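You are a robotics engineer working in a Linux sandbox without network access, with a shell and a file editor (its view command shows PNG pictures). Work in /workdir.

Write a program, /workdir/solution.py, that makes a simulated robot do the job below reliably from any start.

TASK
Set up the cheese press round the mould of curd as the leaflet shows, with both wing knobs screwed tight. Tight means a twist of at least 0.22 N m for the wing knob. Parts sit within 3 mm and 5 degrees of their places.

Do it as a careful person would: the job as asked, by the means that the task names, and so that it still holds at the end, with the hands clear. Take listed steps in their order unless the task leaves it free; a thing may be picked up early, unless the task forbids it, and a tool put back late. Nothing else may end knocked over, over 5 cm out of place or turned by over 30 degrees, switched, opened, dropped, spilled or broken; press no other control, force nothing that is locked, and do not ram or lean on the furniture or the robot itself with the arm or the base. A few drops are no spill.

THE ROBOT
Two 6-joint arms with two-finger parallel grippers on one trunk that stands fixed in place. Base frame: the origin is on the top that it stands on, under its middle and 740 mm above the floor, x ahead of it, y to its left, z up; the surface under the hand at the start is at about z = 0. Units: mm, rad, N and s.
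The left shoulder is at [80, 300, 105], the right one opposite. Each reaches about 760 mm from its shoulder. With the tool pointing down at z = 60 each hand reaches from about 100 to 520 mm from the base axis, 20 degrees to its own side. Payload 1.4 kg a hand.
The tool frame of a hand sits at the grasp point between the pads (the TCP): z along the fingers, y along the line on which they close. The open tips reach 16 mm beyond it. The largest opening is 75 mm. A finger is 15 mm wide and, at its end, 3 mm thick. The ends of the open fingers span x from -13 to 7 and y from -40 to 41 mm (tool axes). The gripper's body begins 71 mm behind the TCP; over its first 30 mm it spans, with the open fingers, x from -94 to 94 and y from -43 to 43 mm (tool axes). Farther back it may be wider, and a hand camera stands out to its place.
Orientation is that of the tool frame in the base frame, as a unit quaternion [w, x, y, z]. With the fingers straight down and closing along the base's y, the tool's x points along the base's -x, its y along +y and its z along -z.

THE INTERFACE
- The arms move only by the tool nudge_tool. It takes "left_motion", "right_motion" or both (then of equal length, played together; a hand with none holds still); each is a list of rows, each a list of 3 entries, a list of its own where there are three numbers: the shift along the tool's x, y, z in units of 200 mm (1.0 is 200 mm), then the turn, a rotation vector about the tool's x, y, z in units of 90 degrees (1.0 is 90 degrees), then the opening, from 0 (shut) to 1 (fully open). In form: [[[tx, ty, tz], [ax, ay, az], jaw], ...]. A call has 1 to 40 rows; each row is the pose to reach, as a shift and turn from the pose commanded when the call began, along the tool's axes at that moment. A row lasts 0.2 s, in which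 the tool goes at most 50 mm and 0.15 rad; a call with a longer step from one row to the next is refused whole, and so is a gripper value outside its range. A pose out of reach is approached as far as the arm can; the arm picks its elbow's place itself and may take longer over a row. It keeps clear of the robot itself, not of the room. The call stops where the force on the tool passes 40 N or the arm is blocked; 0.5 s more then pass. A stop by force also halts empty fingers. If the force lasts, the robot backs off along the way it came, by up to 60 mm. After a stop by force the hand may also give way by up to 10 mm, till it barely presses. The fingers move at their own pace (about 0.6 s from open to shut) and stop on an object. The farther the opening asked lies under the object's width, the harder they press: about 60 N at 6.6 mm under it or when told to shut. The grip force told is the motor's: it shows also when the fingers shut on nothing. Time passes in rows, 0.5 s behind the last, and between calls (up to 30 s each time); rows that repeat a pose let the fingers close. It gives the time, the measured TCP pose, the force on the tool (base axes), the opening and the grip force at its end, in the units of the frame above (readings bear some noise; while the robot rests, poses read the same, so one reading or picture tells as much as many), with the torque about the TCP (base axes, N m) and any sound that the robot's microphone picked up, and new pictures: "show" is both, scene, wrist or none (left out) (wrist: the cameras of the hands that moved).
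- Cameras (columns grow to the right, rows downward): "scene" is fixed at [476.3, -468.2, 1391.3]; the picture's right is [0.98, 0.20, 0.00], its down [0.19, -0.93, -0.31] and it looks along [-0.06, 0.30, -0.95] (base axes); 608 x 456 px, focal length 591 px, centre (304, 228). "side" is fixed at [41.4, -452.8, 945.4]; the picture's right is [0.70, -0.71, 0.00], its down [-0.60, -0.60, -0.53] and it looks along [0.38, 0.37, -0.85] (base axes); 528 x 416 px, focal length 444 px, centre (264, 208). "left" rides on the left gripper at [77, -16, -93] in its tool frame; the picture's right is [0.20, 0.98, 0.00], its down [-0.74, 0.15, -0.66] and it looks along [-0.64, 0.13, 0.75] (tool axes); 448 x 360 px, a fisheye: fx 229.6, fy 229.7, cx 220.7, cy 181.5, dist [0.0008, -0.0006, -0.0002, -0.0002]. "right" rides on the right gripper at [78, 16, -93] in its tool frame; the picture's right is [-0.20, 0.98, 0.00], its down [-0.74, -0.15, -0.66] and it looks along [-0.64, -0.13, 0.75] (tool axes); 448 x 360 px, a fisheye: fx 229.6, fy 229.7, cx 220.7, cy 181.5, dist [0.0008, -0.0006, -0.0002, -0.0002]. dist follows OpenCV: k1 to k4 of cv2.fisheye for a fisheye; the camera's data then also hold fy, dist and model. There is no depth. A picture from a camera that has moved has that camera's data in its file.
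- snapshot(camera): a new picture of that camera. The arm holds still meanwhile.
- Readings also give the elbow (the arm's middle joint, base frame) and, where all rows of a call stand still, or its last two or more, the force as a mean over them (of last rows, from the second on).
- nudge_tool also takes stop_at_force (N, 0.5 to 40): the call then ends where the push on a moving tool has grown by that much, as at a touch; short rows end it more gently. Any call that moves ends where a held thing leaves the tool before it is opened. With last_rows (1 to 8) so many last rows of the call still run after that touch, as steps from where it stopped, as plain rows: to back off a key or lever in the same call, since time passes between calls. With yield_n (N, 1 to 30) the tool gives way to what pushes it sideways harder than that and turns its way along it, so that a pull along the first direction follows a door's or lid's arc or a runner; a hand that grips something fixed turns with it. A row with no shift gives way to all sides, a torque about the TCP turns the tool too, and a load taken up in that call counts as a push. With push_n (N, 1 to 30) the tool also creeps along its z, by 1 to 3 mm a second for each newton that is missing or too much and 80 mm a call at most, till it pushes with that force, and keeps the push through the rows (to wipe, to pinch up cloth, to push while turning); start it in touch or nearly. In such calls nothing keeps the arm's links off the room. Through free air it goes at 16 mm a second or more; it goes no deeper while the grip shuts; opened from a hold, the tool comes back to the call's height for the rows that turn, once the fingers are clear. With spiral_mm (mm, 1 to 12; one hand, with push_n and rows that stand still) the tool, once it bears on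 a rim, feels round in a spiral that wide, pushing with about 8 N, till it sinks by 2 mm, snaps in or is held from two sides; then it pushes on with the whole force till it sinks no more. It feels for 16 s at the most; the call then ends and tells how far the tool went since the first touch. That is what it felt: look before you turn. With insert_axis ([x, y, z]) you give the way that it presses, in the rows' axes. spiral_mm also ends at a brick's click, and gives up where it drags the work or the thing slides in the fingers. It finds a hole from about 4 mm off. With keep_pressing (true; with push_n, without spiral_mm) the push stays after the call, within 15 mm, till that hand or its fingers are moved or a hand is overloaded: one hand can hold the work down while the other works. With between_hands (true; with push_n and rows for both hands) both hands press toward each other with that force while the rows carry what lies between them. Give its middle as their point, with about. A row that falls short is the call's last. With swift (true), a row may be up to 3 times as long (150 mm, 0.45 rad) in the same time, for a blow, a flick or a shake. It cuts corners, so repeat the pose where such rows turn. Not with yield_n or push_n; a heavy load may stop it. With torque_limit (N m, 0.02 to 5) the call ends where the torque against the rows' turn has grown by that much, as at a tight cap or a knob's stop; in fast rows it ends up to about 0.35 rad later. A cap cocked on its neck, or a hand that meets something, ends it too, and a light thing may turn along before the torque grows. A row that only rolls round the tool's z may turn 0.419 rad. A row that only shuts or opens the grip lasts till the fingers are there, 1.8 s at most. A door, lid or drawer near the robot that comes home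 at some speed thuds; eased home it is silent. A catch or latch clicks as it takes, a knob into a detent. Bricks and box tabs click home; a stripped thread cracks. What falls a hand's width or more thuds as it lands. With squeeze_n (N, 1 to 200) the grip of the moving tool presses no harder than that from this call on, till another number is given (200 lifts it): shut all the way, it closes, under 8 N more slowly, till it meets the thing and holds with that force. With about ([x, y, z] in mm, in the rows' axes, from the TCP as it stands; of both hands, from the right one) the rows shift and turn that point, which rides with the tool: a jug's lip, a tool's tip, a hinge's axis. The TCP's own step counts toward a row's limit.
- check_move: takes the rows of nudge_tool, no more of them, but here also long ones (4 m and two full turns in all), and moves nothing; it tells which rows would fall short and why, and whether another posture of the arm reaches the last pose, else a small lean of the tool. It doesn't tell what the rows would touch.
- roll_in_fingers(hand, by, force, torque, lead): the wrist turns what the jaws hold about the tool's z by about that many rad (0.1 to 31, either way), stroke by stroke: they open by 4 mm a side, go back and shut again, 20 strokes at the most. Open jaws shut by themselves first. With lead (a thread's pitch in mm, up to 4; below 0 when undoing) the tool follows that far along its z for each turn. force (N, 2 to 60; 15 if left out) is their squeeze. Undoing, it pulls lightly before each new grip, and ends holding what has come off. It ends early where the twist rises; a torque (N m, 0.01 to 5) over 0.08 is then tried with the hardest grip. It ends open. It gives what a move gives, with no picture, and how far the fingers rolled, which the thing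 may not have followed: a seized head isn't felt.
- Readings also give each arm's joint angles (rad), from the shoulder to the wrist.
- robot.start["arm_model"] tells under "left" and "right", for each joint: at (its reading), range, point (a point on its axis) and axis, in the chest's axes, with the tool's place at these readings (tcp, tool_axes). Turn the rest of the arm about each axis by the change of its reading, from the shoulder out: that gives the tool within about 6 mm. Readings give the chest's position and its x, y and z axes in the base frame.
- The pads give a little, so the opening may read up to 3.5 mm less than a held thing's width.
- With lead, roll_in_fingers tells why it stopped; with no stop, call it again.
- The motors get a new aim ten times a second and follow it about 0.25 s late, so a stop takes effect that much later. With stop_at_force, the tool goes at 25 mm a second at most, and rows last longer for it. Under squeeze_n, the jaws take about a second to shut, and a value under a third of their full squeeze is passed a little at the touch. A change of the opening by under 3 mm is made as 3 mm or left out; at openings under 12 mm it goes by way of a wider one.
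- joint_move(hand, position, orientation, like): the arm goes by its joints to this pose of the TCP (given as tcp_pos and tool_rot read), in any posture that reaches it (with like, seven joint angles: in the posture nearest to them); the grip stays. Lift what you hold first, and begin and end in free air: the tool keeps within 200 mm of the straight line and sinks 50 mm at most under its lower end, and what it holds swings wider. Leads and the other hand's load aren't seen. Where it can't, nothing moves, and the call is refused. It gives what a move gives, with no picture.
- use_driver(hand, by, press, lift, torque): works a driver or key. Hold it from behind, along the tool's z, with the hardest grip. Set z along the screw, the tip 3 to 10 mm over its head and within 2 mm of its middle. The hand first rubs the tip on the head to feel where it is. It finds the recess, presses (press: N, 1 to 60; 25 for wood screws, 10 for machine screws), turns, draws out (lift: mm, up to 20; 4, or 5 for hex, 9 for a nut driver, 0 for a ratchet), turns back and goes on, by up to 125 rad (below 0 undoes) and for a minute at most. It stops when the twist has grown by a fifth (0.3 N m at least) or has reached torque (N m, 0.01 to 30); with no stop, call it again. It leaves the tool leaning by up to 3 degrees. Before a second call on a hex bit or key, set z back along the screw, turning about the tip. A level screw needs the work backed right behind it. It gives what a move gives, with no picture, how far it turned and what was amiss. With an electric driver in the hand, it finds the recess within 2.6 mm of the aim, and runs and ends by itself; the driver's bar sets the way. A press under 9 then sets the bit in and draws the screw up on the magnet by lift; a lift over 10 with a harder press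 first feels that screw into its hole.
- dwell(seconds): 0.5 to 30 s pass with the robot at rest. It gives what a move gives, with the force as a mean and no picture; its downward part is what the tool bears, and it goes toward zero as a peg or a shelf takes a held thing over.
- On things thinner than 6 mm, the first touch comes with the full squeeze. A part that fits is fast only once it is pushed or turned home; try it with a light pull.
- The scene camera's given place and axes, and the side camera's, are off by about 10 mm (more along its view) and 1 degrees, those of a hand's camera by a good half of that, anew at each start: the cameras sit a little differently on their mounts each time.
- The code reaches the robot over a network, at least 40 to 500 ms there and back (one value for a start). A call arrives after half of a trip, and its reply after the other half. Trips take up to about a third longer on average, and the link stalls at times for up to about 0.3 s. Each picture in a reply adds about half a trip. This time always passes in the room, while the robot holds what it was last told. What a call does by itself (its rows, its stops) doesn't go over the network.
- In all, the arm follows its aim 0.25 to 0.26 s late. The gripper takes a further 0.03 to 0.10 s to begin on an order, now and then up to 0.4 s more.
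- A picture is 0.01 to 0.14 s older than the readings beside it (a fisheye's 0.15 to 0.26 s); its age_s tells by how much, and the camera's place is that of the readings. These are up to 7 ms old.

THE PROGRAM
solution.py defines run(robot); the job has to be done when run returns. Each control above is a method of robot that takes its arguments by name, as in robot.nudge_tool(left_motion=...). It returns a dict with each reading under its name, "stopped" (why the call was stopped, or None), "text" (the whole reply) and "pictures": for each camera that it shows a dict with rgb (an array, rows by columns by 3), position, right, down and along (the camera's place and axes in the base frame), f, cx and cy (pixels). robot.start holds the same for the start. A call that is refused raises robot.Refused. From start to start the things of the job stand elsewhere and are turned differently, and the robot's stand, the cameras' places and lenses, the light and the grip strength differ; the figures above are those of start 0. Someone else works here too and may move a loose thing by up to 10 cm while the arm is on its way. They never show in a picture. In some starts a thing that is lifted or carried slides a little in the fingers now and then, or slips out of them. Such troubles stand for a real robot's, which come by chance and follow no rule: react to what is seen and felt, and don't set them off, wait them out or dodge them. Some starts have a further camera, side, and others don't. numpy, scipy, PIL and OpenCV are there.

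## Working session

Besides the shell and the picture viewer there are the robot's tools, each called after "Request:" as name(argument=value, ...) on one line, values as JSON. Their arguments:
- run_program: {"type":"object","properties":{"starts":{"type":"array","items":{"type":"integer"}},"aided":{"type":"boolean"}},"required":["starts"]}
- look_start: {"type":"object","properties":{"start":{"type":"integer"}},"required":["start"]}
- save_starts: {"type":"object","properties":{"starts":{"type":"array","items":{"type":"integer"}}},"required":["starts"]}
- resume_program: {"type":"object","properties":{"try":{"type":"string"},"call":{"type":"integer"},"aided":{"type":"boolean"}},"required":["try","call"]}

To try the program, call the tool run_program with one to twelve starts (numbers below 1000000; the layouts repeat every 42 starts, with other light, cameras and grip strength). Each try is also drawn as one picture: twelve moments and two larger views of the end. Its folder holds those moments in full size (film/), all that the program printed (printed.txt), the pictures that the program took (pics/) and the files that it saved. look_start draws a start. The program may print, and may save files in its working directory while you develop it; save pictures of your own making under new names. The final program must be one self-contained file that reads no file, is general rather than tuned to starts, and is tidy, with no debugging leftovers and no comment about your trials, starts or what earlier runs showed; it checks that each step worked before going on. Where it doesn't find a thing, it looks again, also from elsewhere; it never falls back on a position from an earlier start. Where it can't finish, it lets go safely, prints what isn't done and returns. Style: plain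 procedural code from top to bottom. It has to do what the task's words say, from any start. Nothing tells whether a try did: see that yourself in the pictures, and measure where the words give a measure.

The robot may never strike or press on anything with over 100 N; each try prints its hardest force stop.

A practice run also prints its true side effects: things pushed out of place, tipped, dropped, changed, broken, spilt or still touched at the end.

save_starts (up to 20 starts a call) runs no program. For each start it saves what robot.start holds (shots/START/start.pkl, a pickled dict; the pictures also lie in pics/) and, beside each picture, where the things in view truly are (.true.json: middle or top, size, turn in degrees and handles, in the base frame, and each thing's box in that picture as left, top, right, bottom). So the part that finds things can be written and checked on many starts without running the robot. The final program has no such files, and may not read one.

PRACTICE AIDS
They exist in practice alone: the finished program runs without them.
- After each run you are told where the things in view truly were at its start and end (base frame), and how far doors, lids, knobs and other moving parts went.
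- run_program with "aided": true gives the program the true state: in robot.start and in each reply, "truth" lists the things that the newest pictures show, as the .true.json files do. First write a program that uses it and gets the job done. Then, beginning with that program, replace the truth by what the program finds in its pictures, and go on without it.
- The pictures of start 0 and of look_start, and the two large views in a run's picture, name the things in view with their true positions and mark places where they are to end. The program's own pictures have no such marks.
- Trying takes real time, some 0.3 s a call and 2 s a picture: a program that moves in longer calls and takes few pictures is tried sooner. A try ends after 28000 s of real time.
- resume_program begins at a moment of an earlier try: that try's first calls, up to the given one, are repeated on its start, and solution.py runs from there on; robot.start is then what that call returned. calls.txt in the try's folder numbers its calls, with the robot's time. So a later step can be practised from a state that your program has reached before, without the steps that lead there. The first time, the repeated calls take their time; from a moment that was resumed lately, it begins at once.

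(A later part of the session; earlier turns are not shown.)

```bash
cd /workdir && cat src/i_grasp.py
```

```text
# ---------------------------------------------------------------- grasps

WEIGHT = dict(dish=1.0, mould=3.0, follower=0.8, block=0.4, wooden_bar=0.9, metal_bar=1.6, spring=0.2, washer=0.0, knob=0.15, pin=0.1)
LIFT = dict(pin=40.0)
SPREAD = 18.0


def grasp(point, depth, tilt, width, turn=0, roll=0, cost=0.0):
    """The tool's pose on a part, with angles in degrees: the pads' middle line meets the point `depth` from the tips."""
    R = rz(turn * DEG) @ rx(roll * DEG) @ ry(-tilt * DEG) @ DOWN
    return Record(T=pose(R, np.array(point, float) - R @ [-0.42 * depth, 0, 16 - 0.9 * depth]), width=width,
                  cost=cost + 0.3 * (abs(tilt * DEG) - 0.3) ** 2)


def bar_grasps(width, height, reach):
    """Grasps of a bar by its edges, deep or shallow, and by its faces."""
    places, tilts = range(-60, 61, 12), [*range(-30, 30, 15), *range(28, 80, 6)]
    return ([grasp((x, 0, z), depth, t, width, cost=(x / reach) ** 2 + extra) for x in places for t in tilts
             for z, depth, extra in ((max(height - 5.5, 5), 7.5, 0), (height - 2.5, 6, 1))]
            + [grasp((x, side * (width / 2 - 9), height / 2), 10, t, height, 0, -90 * side, (x / 90) ** 2)
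               for x in places for t in range(-30, 46, 15) for side in (1, -1)])


STEEP, SLANTED = (-15, 0, 10, 20, 28, 35, 42, 48), (0, 10, 20, 28, 35, 42, 46, 50, 54, 60, 66, 72, 80, 90, 105, 120)
GRASPS = dict(
    dish=[grasp(rz(a * DEG) @ (3 * np.tan((t - 20) * DEG), side * 58, 17), 5, t, 3, a) for t in STEEP for side in (1, -1)
          for a in range(0, 360, 15) if abs(wrap(a - 90 * (1 + side), 360)) > 40],
    mould=[grasp((8 * np.tan((t - 20) * DEG), side * 43, 63), 8, t, 4.5) for t in STEEP for side in (1, -1)],
    follower=[grasp((0, 0, z), 8, t, 42.5, cost=0.05 * (z - 28)) for t in STEEP + (54,) for z in (28, 32)],
    block=[grasp((0, 0, 16), 8, t, 56) for t in STEEP + (54,)],
    wooden_bar=bar_grasps(32, HEIGHT["wooden_bar"], 45),
    metal_bar=bar_grasps(29, HEIGHT["metal_bar"], 35),
    spring=[grasp((0, 0, 25), depth, t, 21, cost=0.06 * (9 - depth)) for t in SLANTED for depth in (9, 5)] + [grasp((0, 0, 19), 8, 17, 38, 0, 90, 0.5)],
    washer=[grasp((0, 0, 2.3), 5, t, 26.5) for t in SLANTED[:12]],
    knob=[grasp((0, 0, 17), depth, t, 48, 90, cost=0.08 * (8 - depth)) for t in SLANTED + (-75, -90, -105, -120) for depth in (8, 4.5)],
    pin=[grasp((0, 0, 76), 7, t, 17) for t in SLANTED],
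)
for dish_grasp in GRASPS["dish"]:
    sight_line = SPOUT.middle - apply(dish_grasp.T, np.array([77.0, 0, -93]))
    dish_grasp.cost += 1.5 * unit(sight_line)[0] ** 2 + 0.5 * (apply(inv(dish_grasp.T), SPOUT.middle)[0] < -25)
SYMMETRY = dict(dish=turns(1), mould=turns(24), follower=turns(24), block=turns(24), wooden_bar=turns(2), metal_bar=turns(2),
                spring=np.concatenate([turns(24), shift(0, 0, HEIGHT["spring"]) @ pose(rx(np.pi)) @ turns(24)]), washer=turns(24),
                knob=turns(2), pin=turns(24))


def opening_for(width):
    return min(width + (SPREAD if width > 4 else 14), 75)


def strain(hand, tools, widths, spread, ignore=(), extra=(), bold=False):
    """A cost for each series of tool poses (shape n, k, 4, 4) by how near it comes to things and to the joints' ends."""
    qs = joints_for(hand, tools)
    room = joint_room(qs).min(1)
    within = (room > (0.0 if bold else 0.05)) & (tools[:, 0, 2, 3] > 5)
    tight = 0.1 / np.maximum(room, 0.03)
    cost = np.where(within, tight + 0.5 * tight ** 3 + 0.12 * ((qs[:, 0, 4] - np.pi / 2) ** 2 + qs[:, 0, 5] ** 2), np.inf)
    for T in arms[hand].mishaps:
        cost += 3 * np.exp(-(norm(tools[:, 0, :3, 3] - T[:3, 3]) / 60) ** 2 - ((tools[:, 0, :3, :3] - T[:3, :3]) ** 2).sum((1, 2)) / 0.25)
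    for width in set(widths):
        good = np.flatnonzero(within & (widths == width))
        if len(good):
            balls = wary_balls(hand, opening_for(width) + spread)
            near = clearance(hand, qs[good].reshape(-1, 6), balls, ignore, extra, False, 12).reshape(len(good), -1).min(1)
            cost[good] += np.where(near > (-2 if bold else 1), 3 / np.maximum(near, 1) + 3 * np.maximum(1 - near, 0), np.inf)
    return cost


def pick_costs(hand, name, where, bold=False):
    """For each grasp of a part that lies at `where`: the cost of taking it so, and the best of the part's symmetries."""
    kind = frames[name].kind
    grasps, symmetry = GRASPS[kind], SYMMETRY[kind]
    at = (where @ symmetry[None] @ np.array([g.T for g in grasps])[:, None]).reshape(-1, 4, 4)
    widths = np.repeat([g.width for g in grasps], len(symmetry))
    costs = 6 * at[:, 2, 1] ** 2 * (kind in ROUND)
    good = (costs < 1) & (at[:, 2, 2] < 0.2) & (joint_room(joints_for(hand, shift(0, 0, LIFT.get(kind, 30)) @ at)) > 0.04)
    if kind == "spring":
        good &= np.tile((where @ symmetry)[:, 2, 2] > -0.5, len(grasps))
    tools = np.stack([at[good] @ shift(0, 0, -back) for back in (0, 22, 60)], 1)
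    costs[good] += strain(hand, tools, widths[good], 0, [name], [(kind, where)], bold)
    costs = np.where(good, costs, np.inf).reshape(len(grasps), -1)
    return costs.min(1), costs.argmin(1)


def place_costs(hand, name, seat, held_at, widths, bold=False):
    """For each tool pose on the part: the cost of putting the part in its seat so, the best way round, and the drop."""
    parts = np.array([seat_pose(seat, way) for way in seat.ways])
    at, widths = (parts[None] @ held_at[:, None]).reshape(-1, 4, 4), np.repeat(widths, len(parts))
    rise = seat.entry() - seat.height()
    costs = strain(hand, np.stack([shift(0, 0, rise + up) @ at for up in (0, 20)], 1), widths, -10, [name], bold=bold)
    costs += np.tile(seat.way_costs, len(held_at))
    drops, lowest = np.zeros(len(at)), np.full(len(at), np.inf)
    for drop in seat.drops:
        todo = np.flatnonzero(np.isfinite(costs) & (lowest > 0.8 + 0.05 * drop))
        low = shift(0, 0, drop) @ at[todo]
        tools = np.stack([low, shift(0, 0, (rise - drop) / 2) @ low, low @ shift(0, 0, -20), low @ shift(0, 0, -45)], 1)
        cost = strain(hand, tools, widths[todo], -6, [name], bold=bold) + 0.05 * drop
        better = todo[cost < lowest[todo]]
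        lowest[better], drops[better] = cost[cost < lowest[todo]], drop
    costs, drops = (costs + lowest).reshape(len(held_at), -1) / 2, drops.reshape(len(held_at), -1)
    return costs.min(1), costs.argmin(1), drops[np.arange(len(held_at)), costs.argmin(1)]


def free_spots(name):
    """Places on the top, the handiest first, where a part could be set down clear of everything."""
    grid = np.array([(x, y, 5.0) for x in range(170, 480, 25) for y in range(-450, 451, 25)])
    room = np.min([solid_distance(solid, grid) for solid in FIXTURES], 0)
    for other in set(things()) - {name}:
        for solid in MODELS[frames[other].kind].solids:
            room = np.minimum(room, np.min([solid_distance(solid, apply(inv(world(other)), grid + UP * z)) for z in (0, 12)], 0))
    room -= MODELS[frames[name].kind].radius
    cost = np.where(room > 20, norm(grid[:, :2] - (250, 0)) / 300 - np.minimum(room, 90) / 60, np.inf)
    spots = []
    while np.isfinite(cost.min()) and len(spots) < 7:
        spots.append(grid[cost.argmin(), :2])
        cost[norm(grid[:, :2] - spots[-1]) < 90] = np.inf
    return spots


def stopovers(name):
    """Batches of poses in which a part may be set down to be taken anew: first high on the press, then on the top."""
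    kind = frames[name].kind
    support = dict(wooden_bar="block", spring="wooden_bar", metal_bar="wooden_bar").get(kind)
    if support:
        top = apply(world(support), MODELS[support].middle * [1, 1, 2])
        angles = [0] if kind == "spring" else np.array([25, 40, 55, 125, 140, 155]) * DEG
        yield [pose(rz(heading(world("base")[:3, 0]) + a), top) for a in angles]
    for spot in free_spots(name):
        yield [shift(*spot, 0) @ turn @ rest for rest in RESTING[kind] for turn in turns(1 if kind in ROUND and rest[2, 2] > 0.9 else 8)
               if kind != "pin" or rest[2, 2] < 0.9]


def plan_grasp(name):
    """Chooses the hand and the grasp that take a part where it is."""
    kind, plans = kind_of(name), []
    for hand in SIDE:
        costs, symmetries = pick_costs(hand, name, world(name), True)
        k = (costs + [g.cost for g in GRASPS[kind]]).argmin()
        plans.append(Record(hand=hand, grasp=GRASPS[kind][k], symmetry=SYMMETRY[kind][symmetries[k]], cost=costs[k]))
    return min(plans, key=lambda plan: plan.cost)


def plan_transfer(name, seat):
    """Chooses the hand and the grasp that take a part to its seat, or else to a spot from where other grasps will."""
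    kind, hands = frames[name].kind, list(SIDE)
    grasps = GRASPS[kind]
    own, widths, tools = np.array([g.cost for g in grasps]), np.array([g.width for g in grasps]), np.array([g.T for g in grasps])
    seating = np.concatenate([place_costs(hand, name, seat, tools, widths)[0] + own for hand in hands])
    stops, costs, symmetries = [], [], []
    for count, batch in enumerate(itertools.chain([[world(name)]], stopovers(name))):
        for where in batch:
            found = [pick_costs(hand, name, where) for hand in hands]
            if count == 0 and min(cost.min() for cost, _ in found) > 12:
                found = [pick_costs(hand, name, where, True) for hand in hands]
            stops.append(where)
            costs.append(np.concatenate([cost for cost, _ in found]))
            symmetries.append(np.concatenate([symmetry for _, symmetry in found]))
        table = np.array(costs)
        onward = np.tile(seating, (len(stops) + 1, 1))
        for _ in range(2):
            to_go = (table + onward.min(0)).min(1)
            onward[1:] = 0.5 * table + np.tile(own, 2) + 2 + to_go[:, None]
            onward[1] = np.inf
        stop, choice = divmod((table[0] + onward).argmin(), len(seating))
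        cost = table[0, choice] + onward[stop, choice]
        if cost < 4.5 + 2 * min(count, 1) + 0.7 * count or np.isinf(table[0].min()):
            break
    return Record(hand=hands[choice // len(grasps)], grasp=grasps[choice % len(grasps)], symmetry=SYMMETRY[kind][symmetries[0][choice]],
                  cost=cost, spot=stops[stop - 1] @ SYMMETRY[kind][symmetries[stop - 1][choice]] if stop else None)
```

```bash
cd /workdir && cat src/j_steps.py
```

```text
# ---------------------------------------------------------------- taking a part

def level_off(name, eye):
    """Takes a part that is seen to lie nearly flat on the top or on its stand to lie exactly so."""
    T, kind = world(name), kind_of(name)
    if angle_between(T[:3, 2], UP) < 2.5 * DEG:
        T[:3, :3] = turn_onto(T[:3, 2], UP) @ T[:3, :3]
    elif kind.endswith("bar"):
        return
    misses = np.array(LEVELS.get(kind, (0,))) - apply(T, MODELS[kind].corners)[:, 2].min()
    miss, ray = misses[np.abs(misses).argmin()], middle_of(name) - eye
    if abs(miss) < 3.5:
        rest_at(name, shift(*ray * miss / min(ray[2], -0.5 * norm(ray))) @ T, 1.5)


def grip_part(name, plan):
    """Brings the open fingers round a part, guided by the hand's camera, and shuts them on it."""
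    hand, grip, arm = plan.hand, plan.grasp, arms[plan.hand]
    if not np.isfinite(plan.cost):
        raise Setback(f"there is no way to take the {name}")
    park(OTHER[hand])
    lean = 2 * DEG if name.endswith("bar") or frames[name].parent else 0.2 * DEG
    rest_at(name, world(name) @ plan.symmetry, 3, frames[name].parent, 2.5 if kind_of(name) in LEVELS else 0.3, lean)
    expected = world(name)

    def tool(back):
        return world(name) @ grip.T @ shift(0, 0, -back)

    standoffs = np.array([shift(0, 0, up) @ tool(back) for back, up in ((85, 25), (80, 0), (60, 0))])
    qs = joints_for(hand, standoffs)
    good = joint_room(qs) > 0.05
    good[good] = clearance(hand, qs[good], hand_balls(hand, 75)) > 15
    travel(hand, standoffs[np.r_[good[:-1], True].argmax()], max(opening_for(grip.width), 50))
    sight(hand, name)
    if way_length(expected, world(name)) > 40:
        raise Setback(f"the {name} has moved")
    level_off(name, world(hand + " camera")[:3, 3])
    glide(hand, tool(28), 20, jaws=opening_for(grip.width) / 75)
    sight(hand, name)
    glide(hand, tool(12), 8)
    settle(hand, tool(12), 1.5, tries=2)
    glide(hand, tool(0), 6)
    settle(hand, tool(0), 1.0, tries=2)
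    set_jaws(hand, 0)
    if arm.gap > grip.width + 3:
        set_jaws(hand, opening_for(grip.width))
        glide(hand, shift(0, 0, 2.5) @ world(hand), 2)
        set_jaws(hand, 0)
    note("closed", name, round(arm.gap, 1), (inv(grip.T) @ inv(world(name)) @ world(hand))[:3, 3])  #D
    if abs(arm.gap - grip.width + 1) > 4:
        let_go(hand, opening_for(grip.width))
        shaken(name, 6)
        raise Setback(f"the fingers didn't close on the {name}")
    grasped = inv(world(name)) @ world(hand)
    across = grip.T[:3, 1]
    grasped[:3, :3] = turn_onto(grasped[:3, 1], across) @ grasped[:3, :3]
    grasped[:3, 3] -= across * (across @ (grasped[:3, 3] - grip.T[:3, 3]))
    put(name, world(hand) @ inv(grasped), (0.2, 0.2, 0, 0), hand, kind_of(name))
    slid(name, 2.0)
    arm.held, arm.weight, arm.held_gap, arm.width = name, WEIGHT[frames[name].kind], arm.gap, grip.width


def holds(hand):
    arm = arms[hand]
    return arm.gap > max(0.95 * arm.held_gap - 2.5, 0.5)


def check_hold(hand):
    if not holds(hand):
        raise Setback(f"the {arms[hand].held} has slipped out")


def lift(hand, height):
    glide(hand, shift(0, 0, height) @ world(hand), 8)
    check_hold(hand)


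def let_go(hand, opening, parent=None):
    """Opens the fingers and draws them back."""
    arm, name = arms[hand], arms[hand].held
    if name:
        rest_at(name, world(name), 1.5, parent, 1.5, 1 * DEG)
        arm.held = None
        drive(hand, [arm.q], learn=False)
    set_jaws(hand, opening)
    glide(hand, stand_off(hand, world(hand), [(45, 0), (32, 0), (28, 10), (15, 20), (0, 22), (12, 0)]), 14)


# ---------------------------------------------------------------- putting a part in its seat

def seat_pose(seat, way, height=None):
    """The part's pose over its seat, upright and turned the given way, with its foot at that height."""
    guide = world(seat.guide)
    place = apply(guide, np.array([seat.x, 0, seat.guide_z]))
    return pose(rz(heading(guide[:3, 0])), (*place[:2], seat.height() if height is None else height)) @ way


def make_seat(kind, guide, guide_z, support, support_z, x=0.0, drops=(0,)):
    """A seat: the part goes in at the height `guide_z` of its guide and comes to rest at `support_z` on its support."""
    ways, costs = turns(2 if kind in ("dish", "wooden_bar", "metal_bar") else 24), 0.0
    if kind == "dish":
        outward = -(world(guide) @ ways)[:, 0, 1]
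        costs = np.where(outward > 0.5, np.inf, 0)
    leans = dict(washer=(0, 6, 12, 17), spring=(0, 3)).get(kind, (0,))
    return Record(guide=guide, guide_z=guide_z, x=x, drops=drops,
                  ways=np.array([way @ pose(ry(-lean * DEG)) for lean in leans for way in ways]),
                  way_costs=np.concatenate([costs + np.full(len(ways), 0.12 * lean) for lean in leans]),
                  entry=lambda: world(guide)[2, 3] + guide_z, height=lambda: world(support)[2, 3] + support_z)


def second_eye(hand, mouths, poses):
    """Brings the other hand's camera to see the mouths of a seat from the side. Returns the cameras to go by."""
    targets = [mouth + [x, y, 6] for mouth in mouths for x, y in ((-16, 0), (16, 0), (0, -16), (0, 16))]
    across = mouths.mean(0) - world(hand + " camera")[:3, 3]
    return [OTHER[hand], hand] if go_and_see(OTHER[hand], targets, 200, 0.5, across, poses) else [hand]


def lower_into(hand, name, seat, enter):
    """Brings the held part over its seat, lines it up by sight, and lowers it into the mouth. Returns the tool's pose for
    each height of the part, the height over the seat at which the part is to be let go, and the cameras that watch it."""
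    arm, kind = arms[hand], frames[name].kind
    slid(name, 1.0)
    look(hand, name)
    cost, way, drop = (v[0] for v in place_costs(hand, name, seat, inv(frames[name].T)[None], [arm.width], True))
    note("place", name, "cost", round(cost, 2), "drop", drop)  #D
    if not np.isfinite(cost):
        raise Setback(f"the {name} can't be put in as it is held")

    def tool(height):
        return seat_pose(seat, seat.ways[way], height) @ inv(frames[name].T)

    def holes():
        return apply(frames[name].T, np.array([[-ROD_X, 0, 0], [ROD_X, 0, 0]]) if kind.endswith("bar") else np.zeros((1, 3)))

    travel(hand, tool(seat.entry() + 20))
    check_hold(hand)
    slid(name, 2.0)
    look(hand, name)
    cameras = [hand]
    for attempt in range(6 if kind == "knob" else 4):
        if attempt == (0 if kind in ("knob", "pin") else 1):
            cameras = second_eye(hand, apply(tool(seat.entry()), holes()), [tool(seat.entry()), tool(seat.height() + drop)])
        glide(hand, tool(seat.entry() + 10), 8)
        for _ in range(4):
            seen = [look(camera, name, seat.guide).get(seat.guide, SEEN) for camera in cameras]
            if max(seen) < 0.6 * SEEN:
                raise Setback("the press isn't where it was")
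            off = settle(hand, tool(seat.entry() + 6), 2.5, holes(), tries=0)
            settle(hand, tool(seat.entry() + 6), 0.6, holes())
            note("lined up", round(off, 1), (apply(world(hand), holes()) - apply(tool(seat.entry()), holes())).round(1).tolist()); dev_rel(name)  #D
            if off < 2.5:
                break
        check_hold(hand)
        if enter(hand, name, tool, holes(), seat):
            return tool, drop, cameras
        glide(hand, tool(seat.entry() + 12), 6)
        slid(name, 2.0)
        shaken("base", 1.5)
        lose_posture(hand)
    raise Setback(f"the {name} doesn't go in")


def feel_in(hand, name, tool, holes, seat, radii=(2.0, 3.5, 5.0, 6.5)):
    """Lowers the part on to the mouth of its seat and, if it stays there, rubs it round till it sinks in."""
    arm, entry = arms[hand], seat.entry()
    depth = min(8.0, entry - seat.height())

    def sunk():
        note("sunk", (apply(world(hand), holes) - apply(tool(entry), holes)).round(1).tolist(), link.reply[hand + "_contact_force"])  #D
        return (apply(tool(entry), holes) - apply(world(hand), holes))[:, 2]

    glide(hand, tool(entry + 2), 3)
    settle(hand, tool(entry + 2), 0.6, holes, tries=2)
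    glide(hand, tool(entry - max(depth, 6)), 2.5, learn=False)
    depths = first = sunk()
    for radius in (*radii, None):
        if depths.min() > 0.55 * depth or (depths - first).min() > 4.5:
            return True
        steps = np.arange(20)
        sway = (radius or 0) * np.minimum(1, np.minimum(steps + 1, 19 - steps) / 4) * np.exp(1j * steps * np.pi / 4)
        press = give(hand, arm.q, -1.5 * UP, holes[depths.argmin()])
        if np.ptp(depths) > 4.5:
            pivot = apply(world(hand), holes[depths.argmax()])
            level = shift(*(pivot - apply(tool(entry - 3), holes[depths.argmax()]))[:2], 0) @ tool(entry - 3)
            path = [about(pivot, 0.6 * off.imag / ROD_X) @ level for off in sway]
        else:
            path = [shift(off.real, off.imag, 0) @ tool(entry - 3) for off in sway]
        if radius:
            drive(hand, joints_for(hand, np.array(path)), press, learn=False)
            depths = sunk()
    return False


def slide_down(hand, name, tool, goal):
    """Lowers a part along its guide, giving way sideways. Where it sticks, it is eased up and rocked on down."""
    def level(height, rock=0.0):
        ideal, now = tool(height) @ frames[name].T, world(name)
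        turn = rz(rotvec(now[:3, :3] @ ideal[:3, :3].T)[2])
        return pose(turn @ ideal[:3, :3] @ ry(rock), (*now[:2, 3], height)) @ inv(frames[name].T)

    stuck = 0
    while world(name)[2, 3] > goal + 4 and stuck < 5:
        height = world(name)[2, 3]
        aim = max(goal, height - 14)
        glide(hand, level(aim), 5, learn=False)
        note("down", round(world(name)[2, 3] - aim, 1), "lean", round(angle_between(world(name)[:3, 2], (tool(0) @ frames[name].T)[:3, 2]) / DEG, 1), link.reply[hand + "_contact_force"])  #D
        if world(name)[2, 3] > max(aim + 0.55 * (height - aim), goal + 4):
            stuck += 1
            slid(name, 1.5)
            look(hand, name)
            height = world(name)[2, 3] + 3
            glide(hand, level(height), 3, learn=False)
            rocking = [level(max(goal, height - 1.3 * k), 2 * DEG * np.sin(k * np.pi / 2)) for k in range(1, 13)]
            drive(hand, joints_for(hand, np.array(rocking)), learn=False)
    return level


def true_up(hand, name, seat, tool, height, cameras):
    """Where its seat leaves a part some play, brings it by sight to the press's middle, upright and rightly turned."""
    marks = np.array(dict(dish=[(-60, 0, 0), (60, 0, 0)], pin=[(0, 0, 0), (0, 0, 76)]).get(name, [(0, 0, 0)]), float)
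    for _ in range(4 if len(marks) > 1 else 1):
        slid(name, 0.7)
        for camera in cameras:
            look(camera, name, seat.guide)
            if name == "dish":
                aim_spout(link.view, 12)
        inward = (apply(world("base"), height * UP) - seat_pose(seat, np.eye(4))[:3, 3])[:2] * (name != "pin")
        goal = shift(*inward * min(1, 1.5 / (norm(inward) + 1e-6)), 0) @ tool(height)
        note("true up", (apply(world(name), marks) - apply(goal @ frames[name].T, marks)).round(1).tolist())  #D
        if settle(hand, goal, 0.8, apply(frames[name].T, marks), tries=0) < 0.8:
            break
        settle(hand, goal, 0.5, apply(frames[name].T, marks))


def see_seated(cameras, name, seat):
    """Looks how a part has come to rest, be it in its seat or caught on the way down."""
    middle, bar = world(name)[:3, 3], name.endswith("bar")
    guesses = [shift(*middle + up * UP) @ pose(rot(world(name)[:3, 1] * lean * DEG)) @ shift(*-middle)
               for up in np.arange(0, seat.entry() - middle[2] + 5, 4) for lean in ((0, -3, 3, -6, 6) if bar else (0,))]
    seen = [look(cameras[-1], name, guesses=np.array(guesses or [np.eye(4)]))[name]]
    seen += [look(camera, name).get(name, 0) for camera in cameras[:-1]]
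    note("placed", name, "seen", np.array(seen), (inv(world("base")) @ world(name))[:3, 3], "high", round(world(name)[2, 3] - seat.height(), 1), "lean", round(angle_between(world(name)[:3, 2], UP) / DEG, 1))  #D
    return max(seen) >= SEEN


def set_home(hand, name, seat, tool, drop, cameras):
    """Slides the held part from the mouth of its seat on down, lets it go, and tells whether it is then seen there."""
    arm = arms[hand]
    level = slide_down(hand, name, tool, seat.height() + drop + 2)
    if seat.guide_z < ROD_TOP:
        true_up(hand, name, seat, tool, seat.height() + drop + 2, cameras)
    arm.weight *= 0.5
    glide(hand, level(seat.height() + drop - 2 * (drop == 0)), 2, learn=False)
    note("seated", (world(hand) - tool(seat.height()))[:3, 3], link.reply[hand + "_contact_force"])  #D
    yaw = heading((world(name) @ inv(seat_pose(seat, np.eye(4))))[:3, 0])
    let_go(hand, opening_for(arm.width) - 6, "base")
    rest_at(name, seat_pose(seat, pose(rz(yaw))), 1.5, "base", 1.5, (3 if name == "pin" else 1) * DEG)
    shaken("base", 1.0)
    return see_seated(cameras, name, seat)


def on_guide(name, seat):
    """Whether a part is in the mouth of its seat, or lower down in it."""
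    if frames[name].kind is None:
        return False
    off = world(name)[:3, 3] - seat_pose(seat, np.eye(4))[:3, 3]
    return norm(off[:2]) < 7 and -12 < off[2] < max(seat.entry() - seat.height() - 2, 3.5) and world(name)[2, 2] > 0.96


def misfit(name, seat):
    """How far a part is from its place, as a share of what is good enough to leave."""
    T, ideal = world(name), seat_pose(seat, np.eye(4))
    sideways = norm((apply(T, HEIGHT[kind_of(name)] / 2 * UP) - ideal[:3, 3])[:2]) * (seat.guide_z < ROD_TOP)
    turn = abs(wrap(heading(T[:3, 0]) - heading(ideal[:3, 0]), np.pi)) * (name == "dish")
    note("misfit", round(sideways, 1), round(T[2, 3] - ideal[2, 3], 1), round(angle_between(T[:3, 2], UP) / DEG, 1), round(turn / DEG, 1))  #D
    return max(sideways / 2.3, (T[2, 3] - ideal[2, 3]) / 2.8, angle_between(T[:3, 2], UP) / (3.2 * DEG), turn / (2.6 * DEG))


def see_from_side(name, seat):
    """Looks at a part in the press once more, square to the last line of sight."""
    hand = go_to_see([middle_of(name) + HEIGHT[kind_of(name)] / 2 * UP], 170, 0.6, middle_of(name) - world(link.view.camera)[:3, 3])
    shaken(name, 0.5)
    if hand and not see_seated([hand], name, seat):
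        forget(name)
        raise Setback(f"the {name} isn't seen in its seat")


def adjust(name, seat):
    """Grips a part that sits badly, eases it up and sets it home again."""
    plan = plan_grasp(name)
    hand = plan.hand
    grip_part(name, plan)
    lift(hand, 3)
    turn = heading(world(name)[:3, 0]) - heading(world(seat.guide)[:3, 0])
    way = pose(rz(turn if kind_of(name) in ROUND else turn - wrap(turn, np.pi)))

    def tool(height):
        return seat_pose(seat, way, height) @ inv(frames[name].T)

    drop = min(seat.drops, key=lambda drop: strain(hand, tool(seat.height() + drop)[None, None], np.array([plan.grasp.width]), -6, [name], bold=True)[0] + 0.05 * drop)
    cameras = second_eye(hand, seat_pose(seat, way, seat.entry())[None, :3, 3], [world(hand)]) if name == "pin" else [hand]
    return set_home(hand, name, seat, tool, drop, cameras)


def make_sure(name, seat, seen):
    """Checks that a part sits well, looking again where in doubt, and corrects it if it doesn't."""
    for attempt in range(4):
        if name == "dish":
            see_spout()
        elif not seen or misfit(name, seat) > 1 or (name == "pin" and misfit(name, seat) > 0.6):
            see_from_side(name, seat)
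        if misfit(name, seat) < 1 + 0.1 * attempt:
            return rest_at(name, pose(rz(heading(world(name)[:3, 0])), (*world(name)[:2, 3], seat.height())), 0.6, "base")
        if attempt == 3 or not on_guide(name, seat):
            break
        seen = adjust(name, seat)
    raise Setback(f"the {name} doesn't sit well")


# ---------------------------------------------------------------- fetching a part, and setting it aside

def set_down(hand, name, where):
    def tool(up):
        return shift(0, 0, up) @ where @ inv(frames[name].T)

    look(hand, name)
    travel(hand, tool(30))
    check_hold(hand)
    look(hand, name)
    glide(hand, tool(6), 8)
    settle(hand, tool(5), 1.5, tries=1)
    glide(hand, tool(-1), 3, learn=False)
    let_go(hand, opening_for(arms[hand].width))
    rest_at(name, where, 4)


def put_aside(hand):
    """Sets the held part down at the handiest free spot."""
    name = arms[hand].held
    for batch in stopovers(name):
        places = np.concatenate([where @ SYMMETRY[kind_of(name)] for where in batch])
        at = places @ inv(frames[name].T)
        costs = strain(hand, np.stack([at, at @ shift(0, 0, -22), shift(0, 0, 30) @ at], 1), np.full(len(at), arms[hand].width), 0, [name], bold=True)
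        if costs.min() < 12:
            return set_down(hand, name, places[costs.argmin()])
    raise Setback(f"there is no room to set the {name} down")


def fetch(name, seat):
    """Takes a part with a grasp that suits its seat, if need be after setting it down elsewhere; returns the hand."""
    if name == "dish":
        see_spout()
    for _ in range(3):
        plan = plan_transfer(name, seat)
        note("plan", name, plan.hand, "cost", round(plan.cost, 2), "tilt", round(np.degrees(np.arccos(-plan.grasp.T[2, 2]))), plan.grasp.T[:3, 3], None if plan.spot is None else plan.spot[:3, 2:].T)  #D
        grip_part(name, plan)
        lift(plan.hand, LIFT.get(kind_of(name), 30))
        if plan.spot is None:
            return plan.hand
        set_down(plan.hand, name, plan.spot)
    raise Setback(f"no grasp of the {name} suits its seat")
```

```bash
cd /workdir && cat src/k_knobs.py src/y_run.py
```

```text
# ---------------------------------------------------------------- turning a knob
# The hand can't point down a rod, so it grips the knob at a slant, by the wing tips and by the hub in turn, and swings round it.

PITCH = 1.25
KNOB_OPENING = 66
KNOB_SEAT = 213.0
TIGHT = 0.5


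def see_wings(hand, name):
    """Looks which way a knob's wings stand."""
    loosen(name, 0, 0, 0, 6 * DEG)
    if look(hand, name, guesses=np.array([about(world(name)[:3, 3], a) for a in np.arange(18) * 10 * DEG]))[name] < SEEN:
        raise Setback(f"the {name} isn't seen on its rod")


def arc_pose(name, arc, yaw):
    return pose(rz(yaw), world(name)[:3, 3]) @ arc.grip


def knob_arcs(place, ignore, extra=(), coarse=1):
    """The ranges of heading through which a hand can swing round a knob at that place, for each slant of the hand."""
    arcs, step = [], 4 * DEG
    slants = list(itertools.product(range(45, 91, 5), (0, -10, 10)))[::coarse]
    grips = np.array([grasp((0, 0, 17), 9, tilt, 0, roll=roll).T for tilt, roll in slants])
    for hand in SIDE:
        yaws = heading(place - arm_foot(hand)) + step * np.arange(-17, 18)
        qs = joints_for(hand, np.array([pose(rz(yaw), place) for yaw in yaws]) @ grips[:, None])
        good = (joint_room(qs) > 0.08) & (np.abs(qs[..., 4] - np.pi / 2) < 1.36)
        if good.any():
            good[good] = clearance(hand, qs[good], wary_balls(hand, KNOB_OPENING), ignore, extra, False, 5) > 2.5
        for grip, (tilt, roll), row in zip(grips, slants, good):
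            ends = np.flatnonzero(np.diff(np.r_[0, row, 0])).reshape(-1, 2)
            arcs += [Record(hand=hand, grip=grip, low=yaws[i], high=yaws[j - 1], cost=(0.8 * abs(roll) + 0.1 * abs(tilt - 58)) * DEG)
                     for i, j in ends if j - i > 5]
    return arcs


def best_stroke(wings, arcs, last=None, careful=False):
    """The longest stroke for wings at this heading: its length, its arc and the heading at which it begins. The tips hold
    when they stand somewhat askew to the hand, and fingers that shut on the hub turn the wings in line. A careful stroke
    is shorter and begins in line with the wings."""
    best, stroke = -np.inf, (0.0, None, None)
    for arc, (offset, least, most, gain) in itertools.product(arcs, ((0, -8, 42, 0.5), (90, -22, 22, -0.8))):
        middle = (arc.low + arc.high) / 2 + 15 * DEG
        ideal = middle + wrap(wings + offset * DEG - middle, np.pi)
        yaw = np.clip(ideal, arc.low + 12 * DEG, arc.high)
        change = 0 if last is None or last is arc else 22 * DEG if arc.hand == last.hand else 50 * DEG
        length = min(yaw - arc.low, (60 if careful else 100) * DEG)
        score = length - arc.cost - change + min(gain * (ideal - yaw), ideal - yaw) - careful * (3 if offset else 0.7) * abs(ideal - yaw)
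        if least * DEG <= ideal - yaw <= most * DEG and score > best:
            best, stroke = score, (length, arc, yaw)
    return stroke


def swing(hand, place, start, angle, step, end=None, push=0.0, **options):
    """Swings the tool from the pose `start` round the upright through a place, and returns how far it has turned."""
    end = start if end is None else about(place, -angle) @ end
    qs = joints_for(hand, np.array([about(place, t * angle) @ blend(start, end, t) for t in eased(max(abs(angle), 2.5 * step), step)]))
    if joint_room(qs).min() < -0.02:
        raise Setback(f"the {hand} arm can't reach that far")
    drive(hand, qs, np.array([give(hand, q, -push * UP, apply(inv(start), place)) for q in qs]), learn=False, **options)
    return turned_from(start, hand)


def turned_from(start, hand):
    return rotvec(world(hand)[:3, :3] @ start[:3, :3].T)[2]


def knob_turned(name, angle):
    """Notes that a knob has been turned by that angle, and has moved along its thread."""
    frames[name].T = frames[name].T @ pose(rz(angle), (0, 0, PITCH * angle / (2 * np.pi)))
    loosen(name, 0.05, 0.12, 0, 5 * DEG)
    shaken("base", 0.8)


def room_to_swing(hand, name, place, angle):
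    """How much of this swing round a place the hand can make from where it is."""
    angles = np.linspace(0, angle, 11)[1:]
    qs = joints_for(hand, np.array([about(place, a) @ world(hand) for a in angles]))
    good = joint_room(qs) > 0.02
    good[good] = clearance(hand, qs[good], wary_balls(hand, arms[hand].gap + 10), [name]) > 2
    return angle * good.cumprod().mean()


def catch_thread(hand, name, tool, holes, seat):
    """Sets the held knob on its rod and turns it with a light push. Tells whether it then withstands a light pull."""
    feel_in(hand, name, tool, holes, seat, (2.0, 3.5))
    place = seat_pose(seat, np.eye(4))[:3, 3]
    if room_to_swing(hand, name, place, -30 * DEG) > -20 * DEG:
        swing(hand, place, world(hand), room_to_swing(hand, name, place, 20 * DEG), 4 * DEG)
    turned = swing(hand, place, world(hand), min(room_to_swing(hand, name, place, -40 * DEG), -8 * DEG), 4 * DEG, push=2.5)
    drive(hand, [arms[hand].q], learn=False)
    height = world(name)[2, 3]
    glide(hand, shift(0, 0, 11) @ world(hand), 3, learn=False)
    note("thread started by", round(turned / DEG), "rose", round(world(name)[2, 3] - height, 1), link.reply[hand + "_contact_force"])  #D
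    return world(name)[2, 3] < height + 5


def start_thread(hand, name, seat):
    lower_into(hand, name, seat, catch_thread)
    yaw = heading((world(name) @ inv(seat_pose(seat, np.eye(4))))[:3, 0])
    let_go(hand, 62, "base")
    rest_at(name, seat_pose(seat, pose(rz(yaw))), 0.5, "base", 1.5, 1 * DEG)
    shaken("base", 1.5)
    see_wings(hand, name)
    note("placed", name, (inv(world("base")) @ world(name))[:3, 3])  #D


def swing_to(name, arc, yaw):
    """Swings the open fingers round the knob to a heading on an arc."""
    now, end = world(arc.hand), arc_pose(name, arc, yaw)
    swing(arc.hand, world(name)[:3, 3], now, rotvec(end[:3, :3] @ now[:3, :3].T)[2], 8 * DEG, end)


def beside_knob(name, arc):
    return stand_off(arc.hand, arc_pose(name, arc, (arc.low + arc.high) / 2), [(28, 14), (22, 8), (10, 22), (28, 0), (0, 24), (12, 4)])


def leave_knob(name, arc):
    swing_to(name, arc, (arc.low + arc.high) / 2)
    glide(arc.hand, beside_knob(name, arc), 14)


def reach_knob(name, arc, yaw, last):
    """Brings the open fingers round the knob, at this heading."""
    if last is not arc:
        if last:
            leave_knob(name, last)
        park(OTHER[arc.hand])
        travel(arc.hand, beside_knob(name, arc), KNOB_OPENING)
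        see_wings(arc.hand, name)
        glide(arc.hand, arc_pose(name, arc, (arc.low + arc.high) / 2), 8)
    swing_to(name, arc, yaw)


def grip_knob(name, arc, yaw):
    """Shuts the fingers on the knob, and tells whether they have it by its tips or by its hub."""
    hand, arm = arc.hand, arms[arc.hand]
    settle(hand, arc_pose(name, arc, yaw), 1.2, tries=2)
    set_jaws(hand, 0)
    note("grip", hand, round(arm.gap, 1), "len", round((yaw - arc.low) / DEG), "tilt", round(np.degrees(np.arccos(-arc.grip[2, 2]))), "roll", round(arc.grip[2, 1] / DEG), "askew", round(wrap(heading(world(name)[:3, 0]) - yaw, np.pi / 2) / DEG), "gap", round(world(name)[2, 3] - world(name.replace("knob", "washer"))[2, 3] - HEIGHT["washer"], 1), knob_truth())  #D
    if arm.gap < 24:
        knob_turned(name, wrap(yaw - heading(world(name)[:3, 0]), np.pi))
    return 42 < arm.gap < 52 or 3 < arm.gap < 24


def twist_on(hand, place):
    """The torque with which what the hand grips withstands a clockwise turn round the upright through a place."""
    lever = (world(hand)[:3, 3] - place) / 1000
    return link.reply[hand + "_torque"][2] + np.cross(lever, link.reply[hand + "_contact_force"])[2]


def stroke(name, arc, angle, careful):
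    """Swings the gripped knob clockwise: a small step first, or small steps all the way, feeling the twist after each.
    Returns the angle turned and the twist, which counts as half of tight where the twist has stopped a long swing."""
    hand, start, place, twist = arc.hand, world(arc.hand), world(name)[:3, 3], 0.0
    try:
        for turn in np.arange(3 * DEG, angle if careful else 4 * DEG, 3 * DEG):
            drive(hand, [joints_for(hand, about(place, -turn) @ start)] * 2, learn=False)
            twist = twist_on(hand, place)
            if twist > 0.25: note("   step", round(turn / DEG), round(-turned_from(start, hand) / DEG, 1), round(twist, 2))  #D
            if twist > TIGHT:
                break
        if not careful and twist < TIGHT:
            now = turned_from(start, hand)
            swing(hand, place, about(place, now) @ start, -angle - now, 6 * DEG, torque_limit=0.3)
            twist = twist_on(hand, place)
    except Setback as why:
        note("stop", why)  #D
        twist = 0.6 * TIGHT * ("torque" in str(why))
        arc.cost += 3 * DEG
    turned = -turned_from(start, hand)
    note("turned", round(turned / DEG), round(twist, 2), link.reply[hand + "_torque"], link.reply[hand + "_contact_force"])  #D
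    drive(hand, [arms[hand].q], learn=False)
    knob_turned(name, -turned)
    return turned, twist


def washer_gap(name):
    return world(name)[2, 3] - world(name.replace("knob", "washer"))[2, 3] - HEIGHT["washer"]


def screw_down(name, till_tight):
    """Turns a knob down its rod till it touches its washer, or on till it is tight."""
    arcs, last, total, twist = knob_arcs(world(name)[:3, 3], [name]), None, 0.0, 0.0
    for _ in range(160):
        if twist > TIGHT or (not till_tight and (washer_gap(name) < 0.6 or total > 6.2 * 2 * np.pi)):
            break
        wings, careful = heading(world(name)[:3, 0]), washer_gap(name) < 0.6 or twist > 0.55 * TIGHT
        length, arc, yaw = best_stroke(wings, arcs, last, careful)
        if arc is None:
            raise Setback(f"no hand gets at the wings of the {name}")
        reach_knob(name, arc, yaw, last)
        last = arc
        see_wings(arc.hand, name)
        if abs(wrap(heading(world(name)[:3, 0]) - wings, np.pi)) > 14 * DEG:
            continue
        if grip_knob(name, arc, yaw):
            turned, twist = stroke(name, arc, length, careful)
            total += turned
        set_jaws(arc.hand, KNOB_OPENING)
    note("total", round(total / DEG))  #D
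    if last:
        leave_knob(name, last)
    if twist < TIGHT if till_tight else washer_gap(name) > 2:
        raise Setback(f"the {name} doesn't come tight")


# ---------------------------------------------------------------- drawing the base within reach
# Where a knob would stand too far off to be turned, the base is drawn nearer and turned a little, by its rods.

ROD_GRASPS = np.array([grasp((0, 0, z), 9, tilt, 8).T for z in (75, 95, 115) for tilt in (68, 74, 82, 90)])


def rod_feet(base):
    return apply(base, np.array([[-ROD_X, 0, 0], [ROD_X, 0, 0]]))


def shortest_stroke(base):
    """The shortest stroke that a knob would get, whichever way its wings stood, with the base at that pose."""
    lengths = []
    for x in (-ROD_X, ROD_X):
        press = [("base", base), ("metal_bar", base @ shift(0, 0, 198)), ("wooden_bar", base @ shift(0, 0, 141))]
        press += [("knob", base @ shift(-x, 0, KNOB_SEAT + 3) @ turn) for turn in turns(4)[:2]]
        arcs = knob_arcs(apply(base, np.array([x, 0, KNOB_SEAT + 3])), set(things()) - {"leaflet"}, press, 2)
        lengths += [best_stroke(wings, arcs)[0] for wings in np.arange(0, 90, 5) * DEG]
    return min(lengths)


def dragged(base, rod, place):
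    """The pose of the base after one rod has been dragged to a place and the other has trailed after it."""
    along = unit(place - rod_feet(base)[1 - rod]) * (2 * rod - 1)
    return pose(rz(heading(along)), place - along * ROD_X * (2 * rod - 1))


def room_round(bases):
    """The least distance of the base's plate, at these poses, from the things on the top."""
    rim = MODELS["base"].edges[::4, :3]
    rim = np.vstack([apply(base, rim[rim[:, 2] < 32]) for base in bases])
    return min(solid_distance(solid, apply(inv(world(name)), rim)).min() for name in set(things()) - {"base"} for solid in MODELS[frames[name].kind].solids)


def handier_base():
    """A pose near to the base's own from which both knobs can be turned, or None if it stands well as it is."""
    base = world("base")
    best, goal, near = shortest_stroke(base) / DEG + 6, None, norm(rod_feet(base)).argmin()
    if best > 28:
        return None
    for way, bearing, turn in [(0, 0, -22), (0, 0, 22), *itertools.product((24, 39), range(110, 251, 28), (-22, -11, 0, 11, 22))]:
        T = shift(*rz(bearing * DEG)[:, 0] * way) @ base @ pose(rz(turn * DEG))
        between = dragged(base, near, rod_feet(T)[near])
        room = room_round([blend(base, between, 0.5), between, T]) - min(0, room_round([base]) - 12)
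        bonus = 0.4 * min(room - 25, 0) + 0.1 * (way - 39) * (bearing > 0) - 0.05 * abs(turn)
        if room > 6 and 40 + bonus > best:
            best, goal = max((best, goal), (min(shortest_stroke(T) / DEG, 40) + bonus, T), key=lambda item: item[0])
    return goal


def drag_rod(rod, place):
    """Grips a rod low down and drags it to a place."""
    foot, end = rod_feet(world("base"))[rod], dragged(world("base"), rod, place)
    tools = (shift(*foot) @ turns(36)[:, None] @ ROD_GRASPS).reshape(-1, 1, 4, 4) @ [shift(0, 0, -back) for back in (0, 25, 55)]
    widths = np.full(len(tools), 14.0)
    costs = np.array([strain(hand, tools, widths, 0) + strain(hand, shift(*place - foot) @ tools, widths, 0, ["base"], [("base", end)])
                      + tools[:, 0, 2, 3] / 40 for hand in SIDE])
    if not np.isfinite(costs.min()):
        raise Setback("no hand gets at the rod")
    side, choice = divmod(costs.argmin(), len(tools))
    hand, grip = list(SIDE)[side], inv(world("base")) @ tools[choice, 0]
    note("drag", hand, round(costs.min(), 1), place - foot, "z", round(grip[2, 3]), "tilt", round(np.degrees(np.arccos(-grip[2, 2]))))  #D
    park(OTHER[hand])
    travel(hand, world("base") @ grip @ shift(0, 0, -55), 45)
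    for back in (22, 0):
        sight(hand, "base")
        glide(hand, world("base") @ grip @ shift(0, 0, -back), 10, jaws=32 / 75)
    settle(hand, world("base") @ grip, 1.5, tries=2)
    set_jaws(hand, 0)
    start, foot = world(hand), rod_feet(world("base"))[rod]
    goal, way = shift(*place - foot) @ start, unit(place - foot)
    note("  gap", arms[hand].gap)  #D
    for pull in (3.0, 4.5, 6.0, 7.5, 9.0) if 3 < arms[hand].gap < 10 else ():
        qs = straight(hand, world(hand), goal, 5)
        drive(hand, qs, np.array([give(hand, q, min(pull, 1.5 * k + pull - 1.5) * way, np.zeros(3)) for k, q in enumerate(qs)]), learn=False)
        note("  pull", pull, (world(hand) - goal)[:3, 3], link.reply[hand + "_contact_force"])  #D
        if (goal - world(hand))[:3, 3] @ way < 3:
            break
    foot = (apply(world(hand) @ inv(start), foot + UP * grip[2, 3])) * [1, 1, 0]
    rest_at("base", dragged(world("base"), rod, foot), 4)
    let_go(hand, 45)
    look(hand, "base", guesses=np.array([about(foot, a) for a in np.array([0, -4, 4, -8, 8, -12, 12, -17, 17]) * DEG]))
    sight(hand, "base")
    dev_truth("base")  #D


def draw_base_near(goal):
    note("goal", goal[:3, 3], round(heading(goal[:3, 0]) / DEG)); dev_truth("base")  #D
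    near = norm(rod_feet(goal)).argmin()
    for rod in (near, 1 - near, near):
        if norm(rod_feet(goal) - rod_feet(world("base")))[rod] > 7:
            drag_rod(rod, rod_feet(goal)[rod])


# ---------------------------------------------------------------- the job

PARTS = ["dish", "mould", "follower", "block", "wooden_bar", "spring 1", "spring 2", "metal_bar", "washer 1", "washer 2", "knob 1", "knob 2", "pin"]


def seat_of(name):
    kind, x = kind_of(name), ROD_X if name.endswith("1") else -ROD_X
    if kind == "dish":
        return make_seat(kind, "base", RING_TOP, "base", PLATE_TOP)
    if kind == "mould":
        return make_seat(kind, "dish", 10, "dish", DISH_FLOOR)
    if kind == "follower":
        return make_seat(kind, "mould", HEIGHT["mould"], "mould", CURD_TOP, drops=(0, 4, 8))
    if kind == "block":
        return make_seat(kind, "follower", HEIGHT["follower"], "follower", FOLLOWER_BOSS)
    if kind == "wooden_bar":
        return make_seat(kind, "base", ROD_TOP, "block", HEIGHT["block"], drops=(0, 4, 12, 25, 40))
    if kind == "spring":
        return make_seat(kind, "base", ROD_TOP, "wooden_bar", HEIGHT["wooden_bar"], x, drops=(0, 10, 25, 40))
    if kind == "metal_bar":
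        return make_seat(kind, "base", ROD_TOP, "spring 1", HEIGHT["spring"], drops=(0, 6, 12))
    if kind == "washer":
        return make_seat(kind, "base", ROD_TOP, "metal_bar", HEIGHT["metal_bar"], x, drops=(4, 8, 12))
    if kind == "knob":
        return make_seat(kind, "base", ROD_TOP, "base", ROD_TOP - 2.3, x)
    return make_seat(kind, "metal_bar", HEIGHT["metal_bar"], "wooden_bar", HEIGHT["wooden_bar"], drops=(0, 10, 20))


def release(hand):
    """Empties a hand: a part is left in its seat if it is in, and else set aside."""
    arm, name = arms[hand], arms[hand].held
    if arm.jaw > 0.1:
        return
    set_jaws(hand, 0)
    if name and not holds(hand):
        arm.held = None
        forget(name)
    elif name and not on_guide(name, seat_of(name)):
        return put_aside(hand)
    let_go(hand, min(arm.gap + 18, 75), "base")


def recover(name):
    """After a setback: empties the hands, and looks afresh where the press and the part are."""
    for hand, arm in arms.items():
        arm.mishaps.append(world(hand))
        lose_posture(hand)
    if "base" in things():
        find_press()
    for hand in SIDE:
        release(hand)
    if name in PARTS and on_guide(name, seat_of(name)):
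        loosen(name, 1, 1, 0, 0 if spins(name) else 30 * DEG * (kind_of(name) == "knob"))
        see_from_side(name, seat_of(name))
    elif name in PARTS:
        frames[name].witnesses.clear()
        if name in things():
            shaken(name, 5)
        find([name])


def survey(_):
    find(["base", "leaflet", "board", *PARTS])
    dev_survey()  #D
    if "base" not in things():
        raise Setback("the base of the press isn't found")
    link.base_goal = handier_base()


def set_base(_):
    """Draws the base within reach if need be, and takes the farther rod to be the first."""
    if link.base_goal is not None:
        draw_base_near(link.base_goal)
    if norm(rod_feet(world("base"))).argmax() == 0:
        rest_at("base", world("base") @ pose(rz(np.pi)), 2)


def fit(name):
    """Puts a part in its place; a knob is screwed down to its washer."""
    if name not in things():
        raise Setback(f"the {name} isn't found")
    seat, seen = seat_of(name), True
    if kind_of(name) == "knob":
        if not on_guide(name, seat):
            start_thread(fetch(name, seat), name, seat)
            dev_step("turn " + name)  #D
        return screw_down(name, False)
    if not on_guide(name, seat):
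        hand = fetch(name, seat)
        seen = set_home(hand, name, seat, *lower_into(hand, name, seat, feel_in))
    make_sure(name, seat, seen)


def tighten(name):
    if not on_guide(name, seat_of(name)):
        fit(name)
    screw_down(name, True)


STEPS = ([(survey, "parts"), (set_base, "base")] + [(fit, name) for name in PARTS[:-1]]
         + [(tighten, name) for name in ("knob 2", "knob 1", "knob 2")] + [(fit, "pin")])


def persist(step, name):
    """Does a step, putting things to rights after each setback, and tells whether it has worked."""
    for arm in arms.values():
        arm.mishaps.clear()
    for attempt in range(8):
        try:
            if attempt:
                recover(name)
            step(name)
            return True
        except Setback as why:
            print(f"{step.__name__} {name}: {why}")
            note("SETBACK", why)  #D
    return False


def stand_clear():
    for action, hand in itertools.product((release, park), SIDE):
        try:
            action(hand)
        except Setback as why:
            print(why)


def run(robot):
    link.robot, link.reply = robot, robot.start
    link.cameras = [camera for camera in robot.start["pictures"] if camera not in SIDE]
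    for hand in SIDE:
        add_hand(hand, read_joints(robot.start, hand), robot.start[hand + "_finger_gap"])
    for name in ["base", "leaflet", "board", *PARTS]:
        forget(name)
    todo = list(STEPS)
    dev_start(robot, todo)  #D
    while todo and persist(*todo[0]):
        dev_truth(todo[0][1])  #D
        todo.pop(0)
        dev_step(todo and f"{todo[0][0].__name__} {todo[0][1]}", todo)  #D
    stand_clear()
    print("Not done: " + ", ".join(f"{step.__name__} {name}" for step, name in todo) if todo else "The press is set up.")
```

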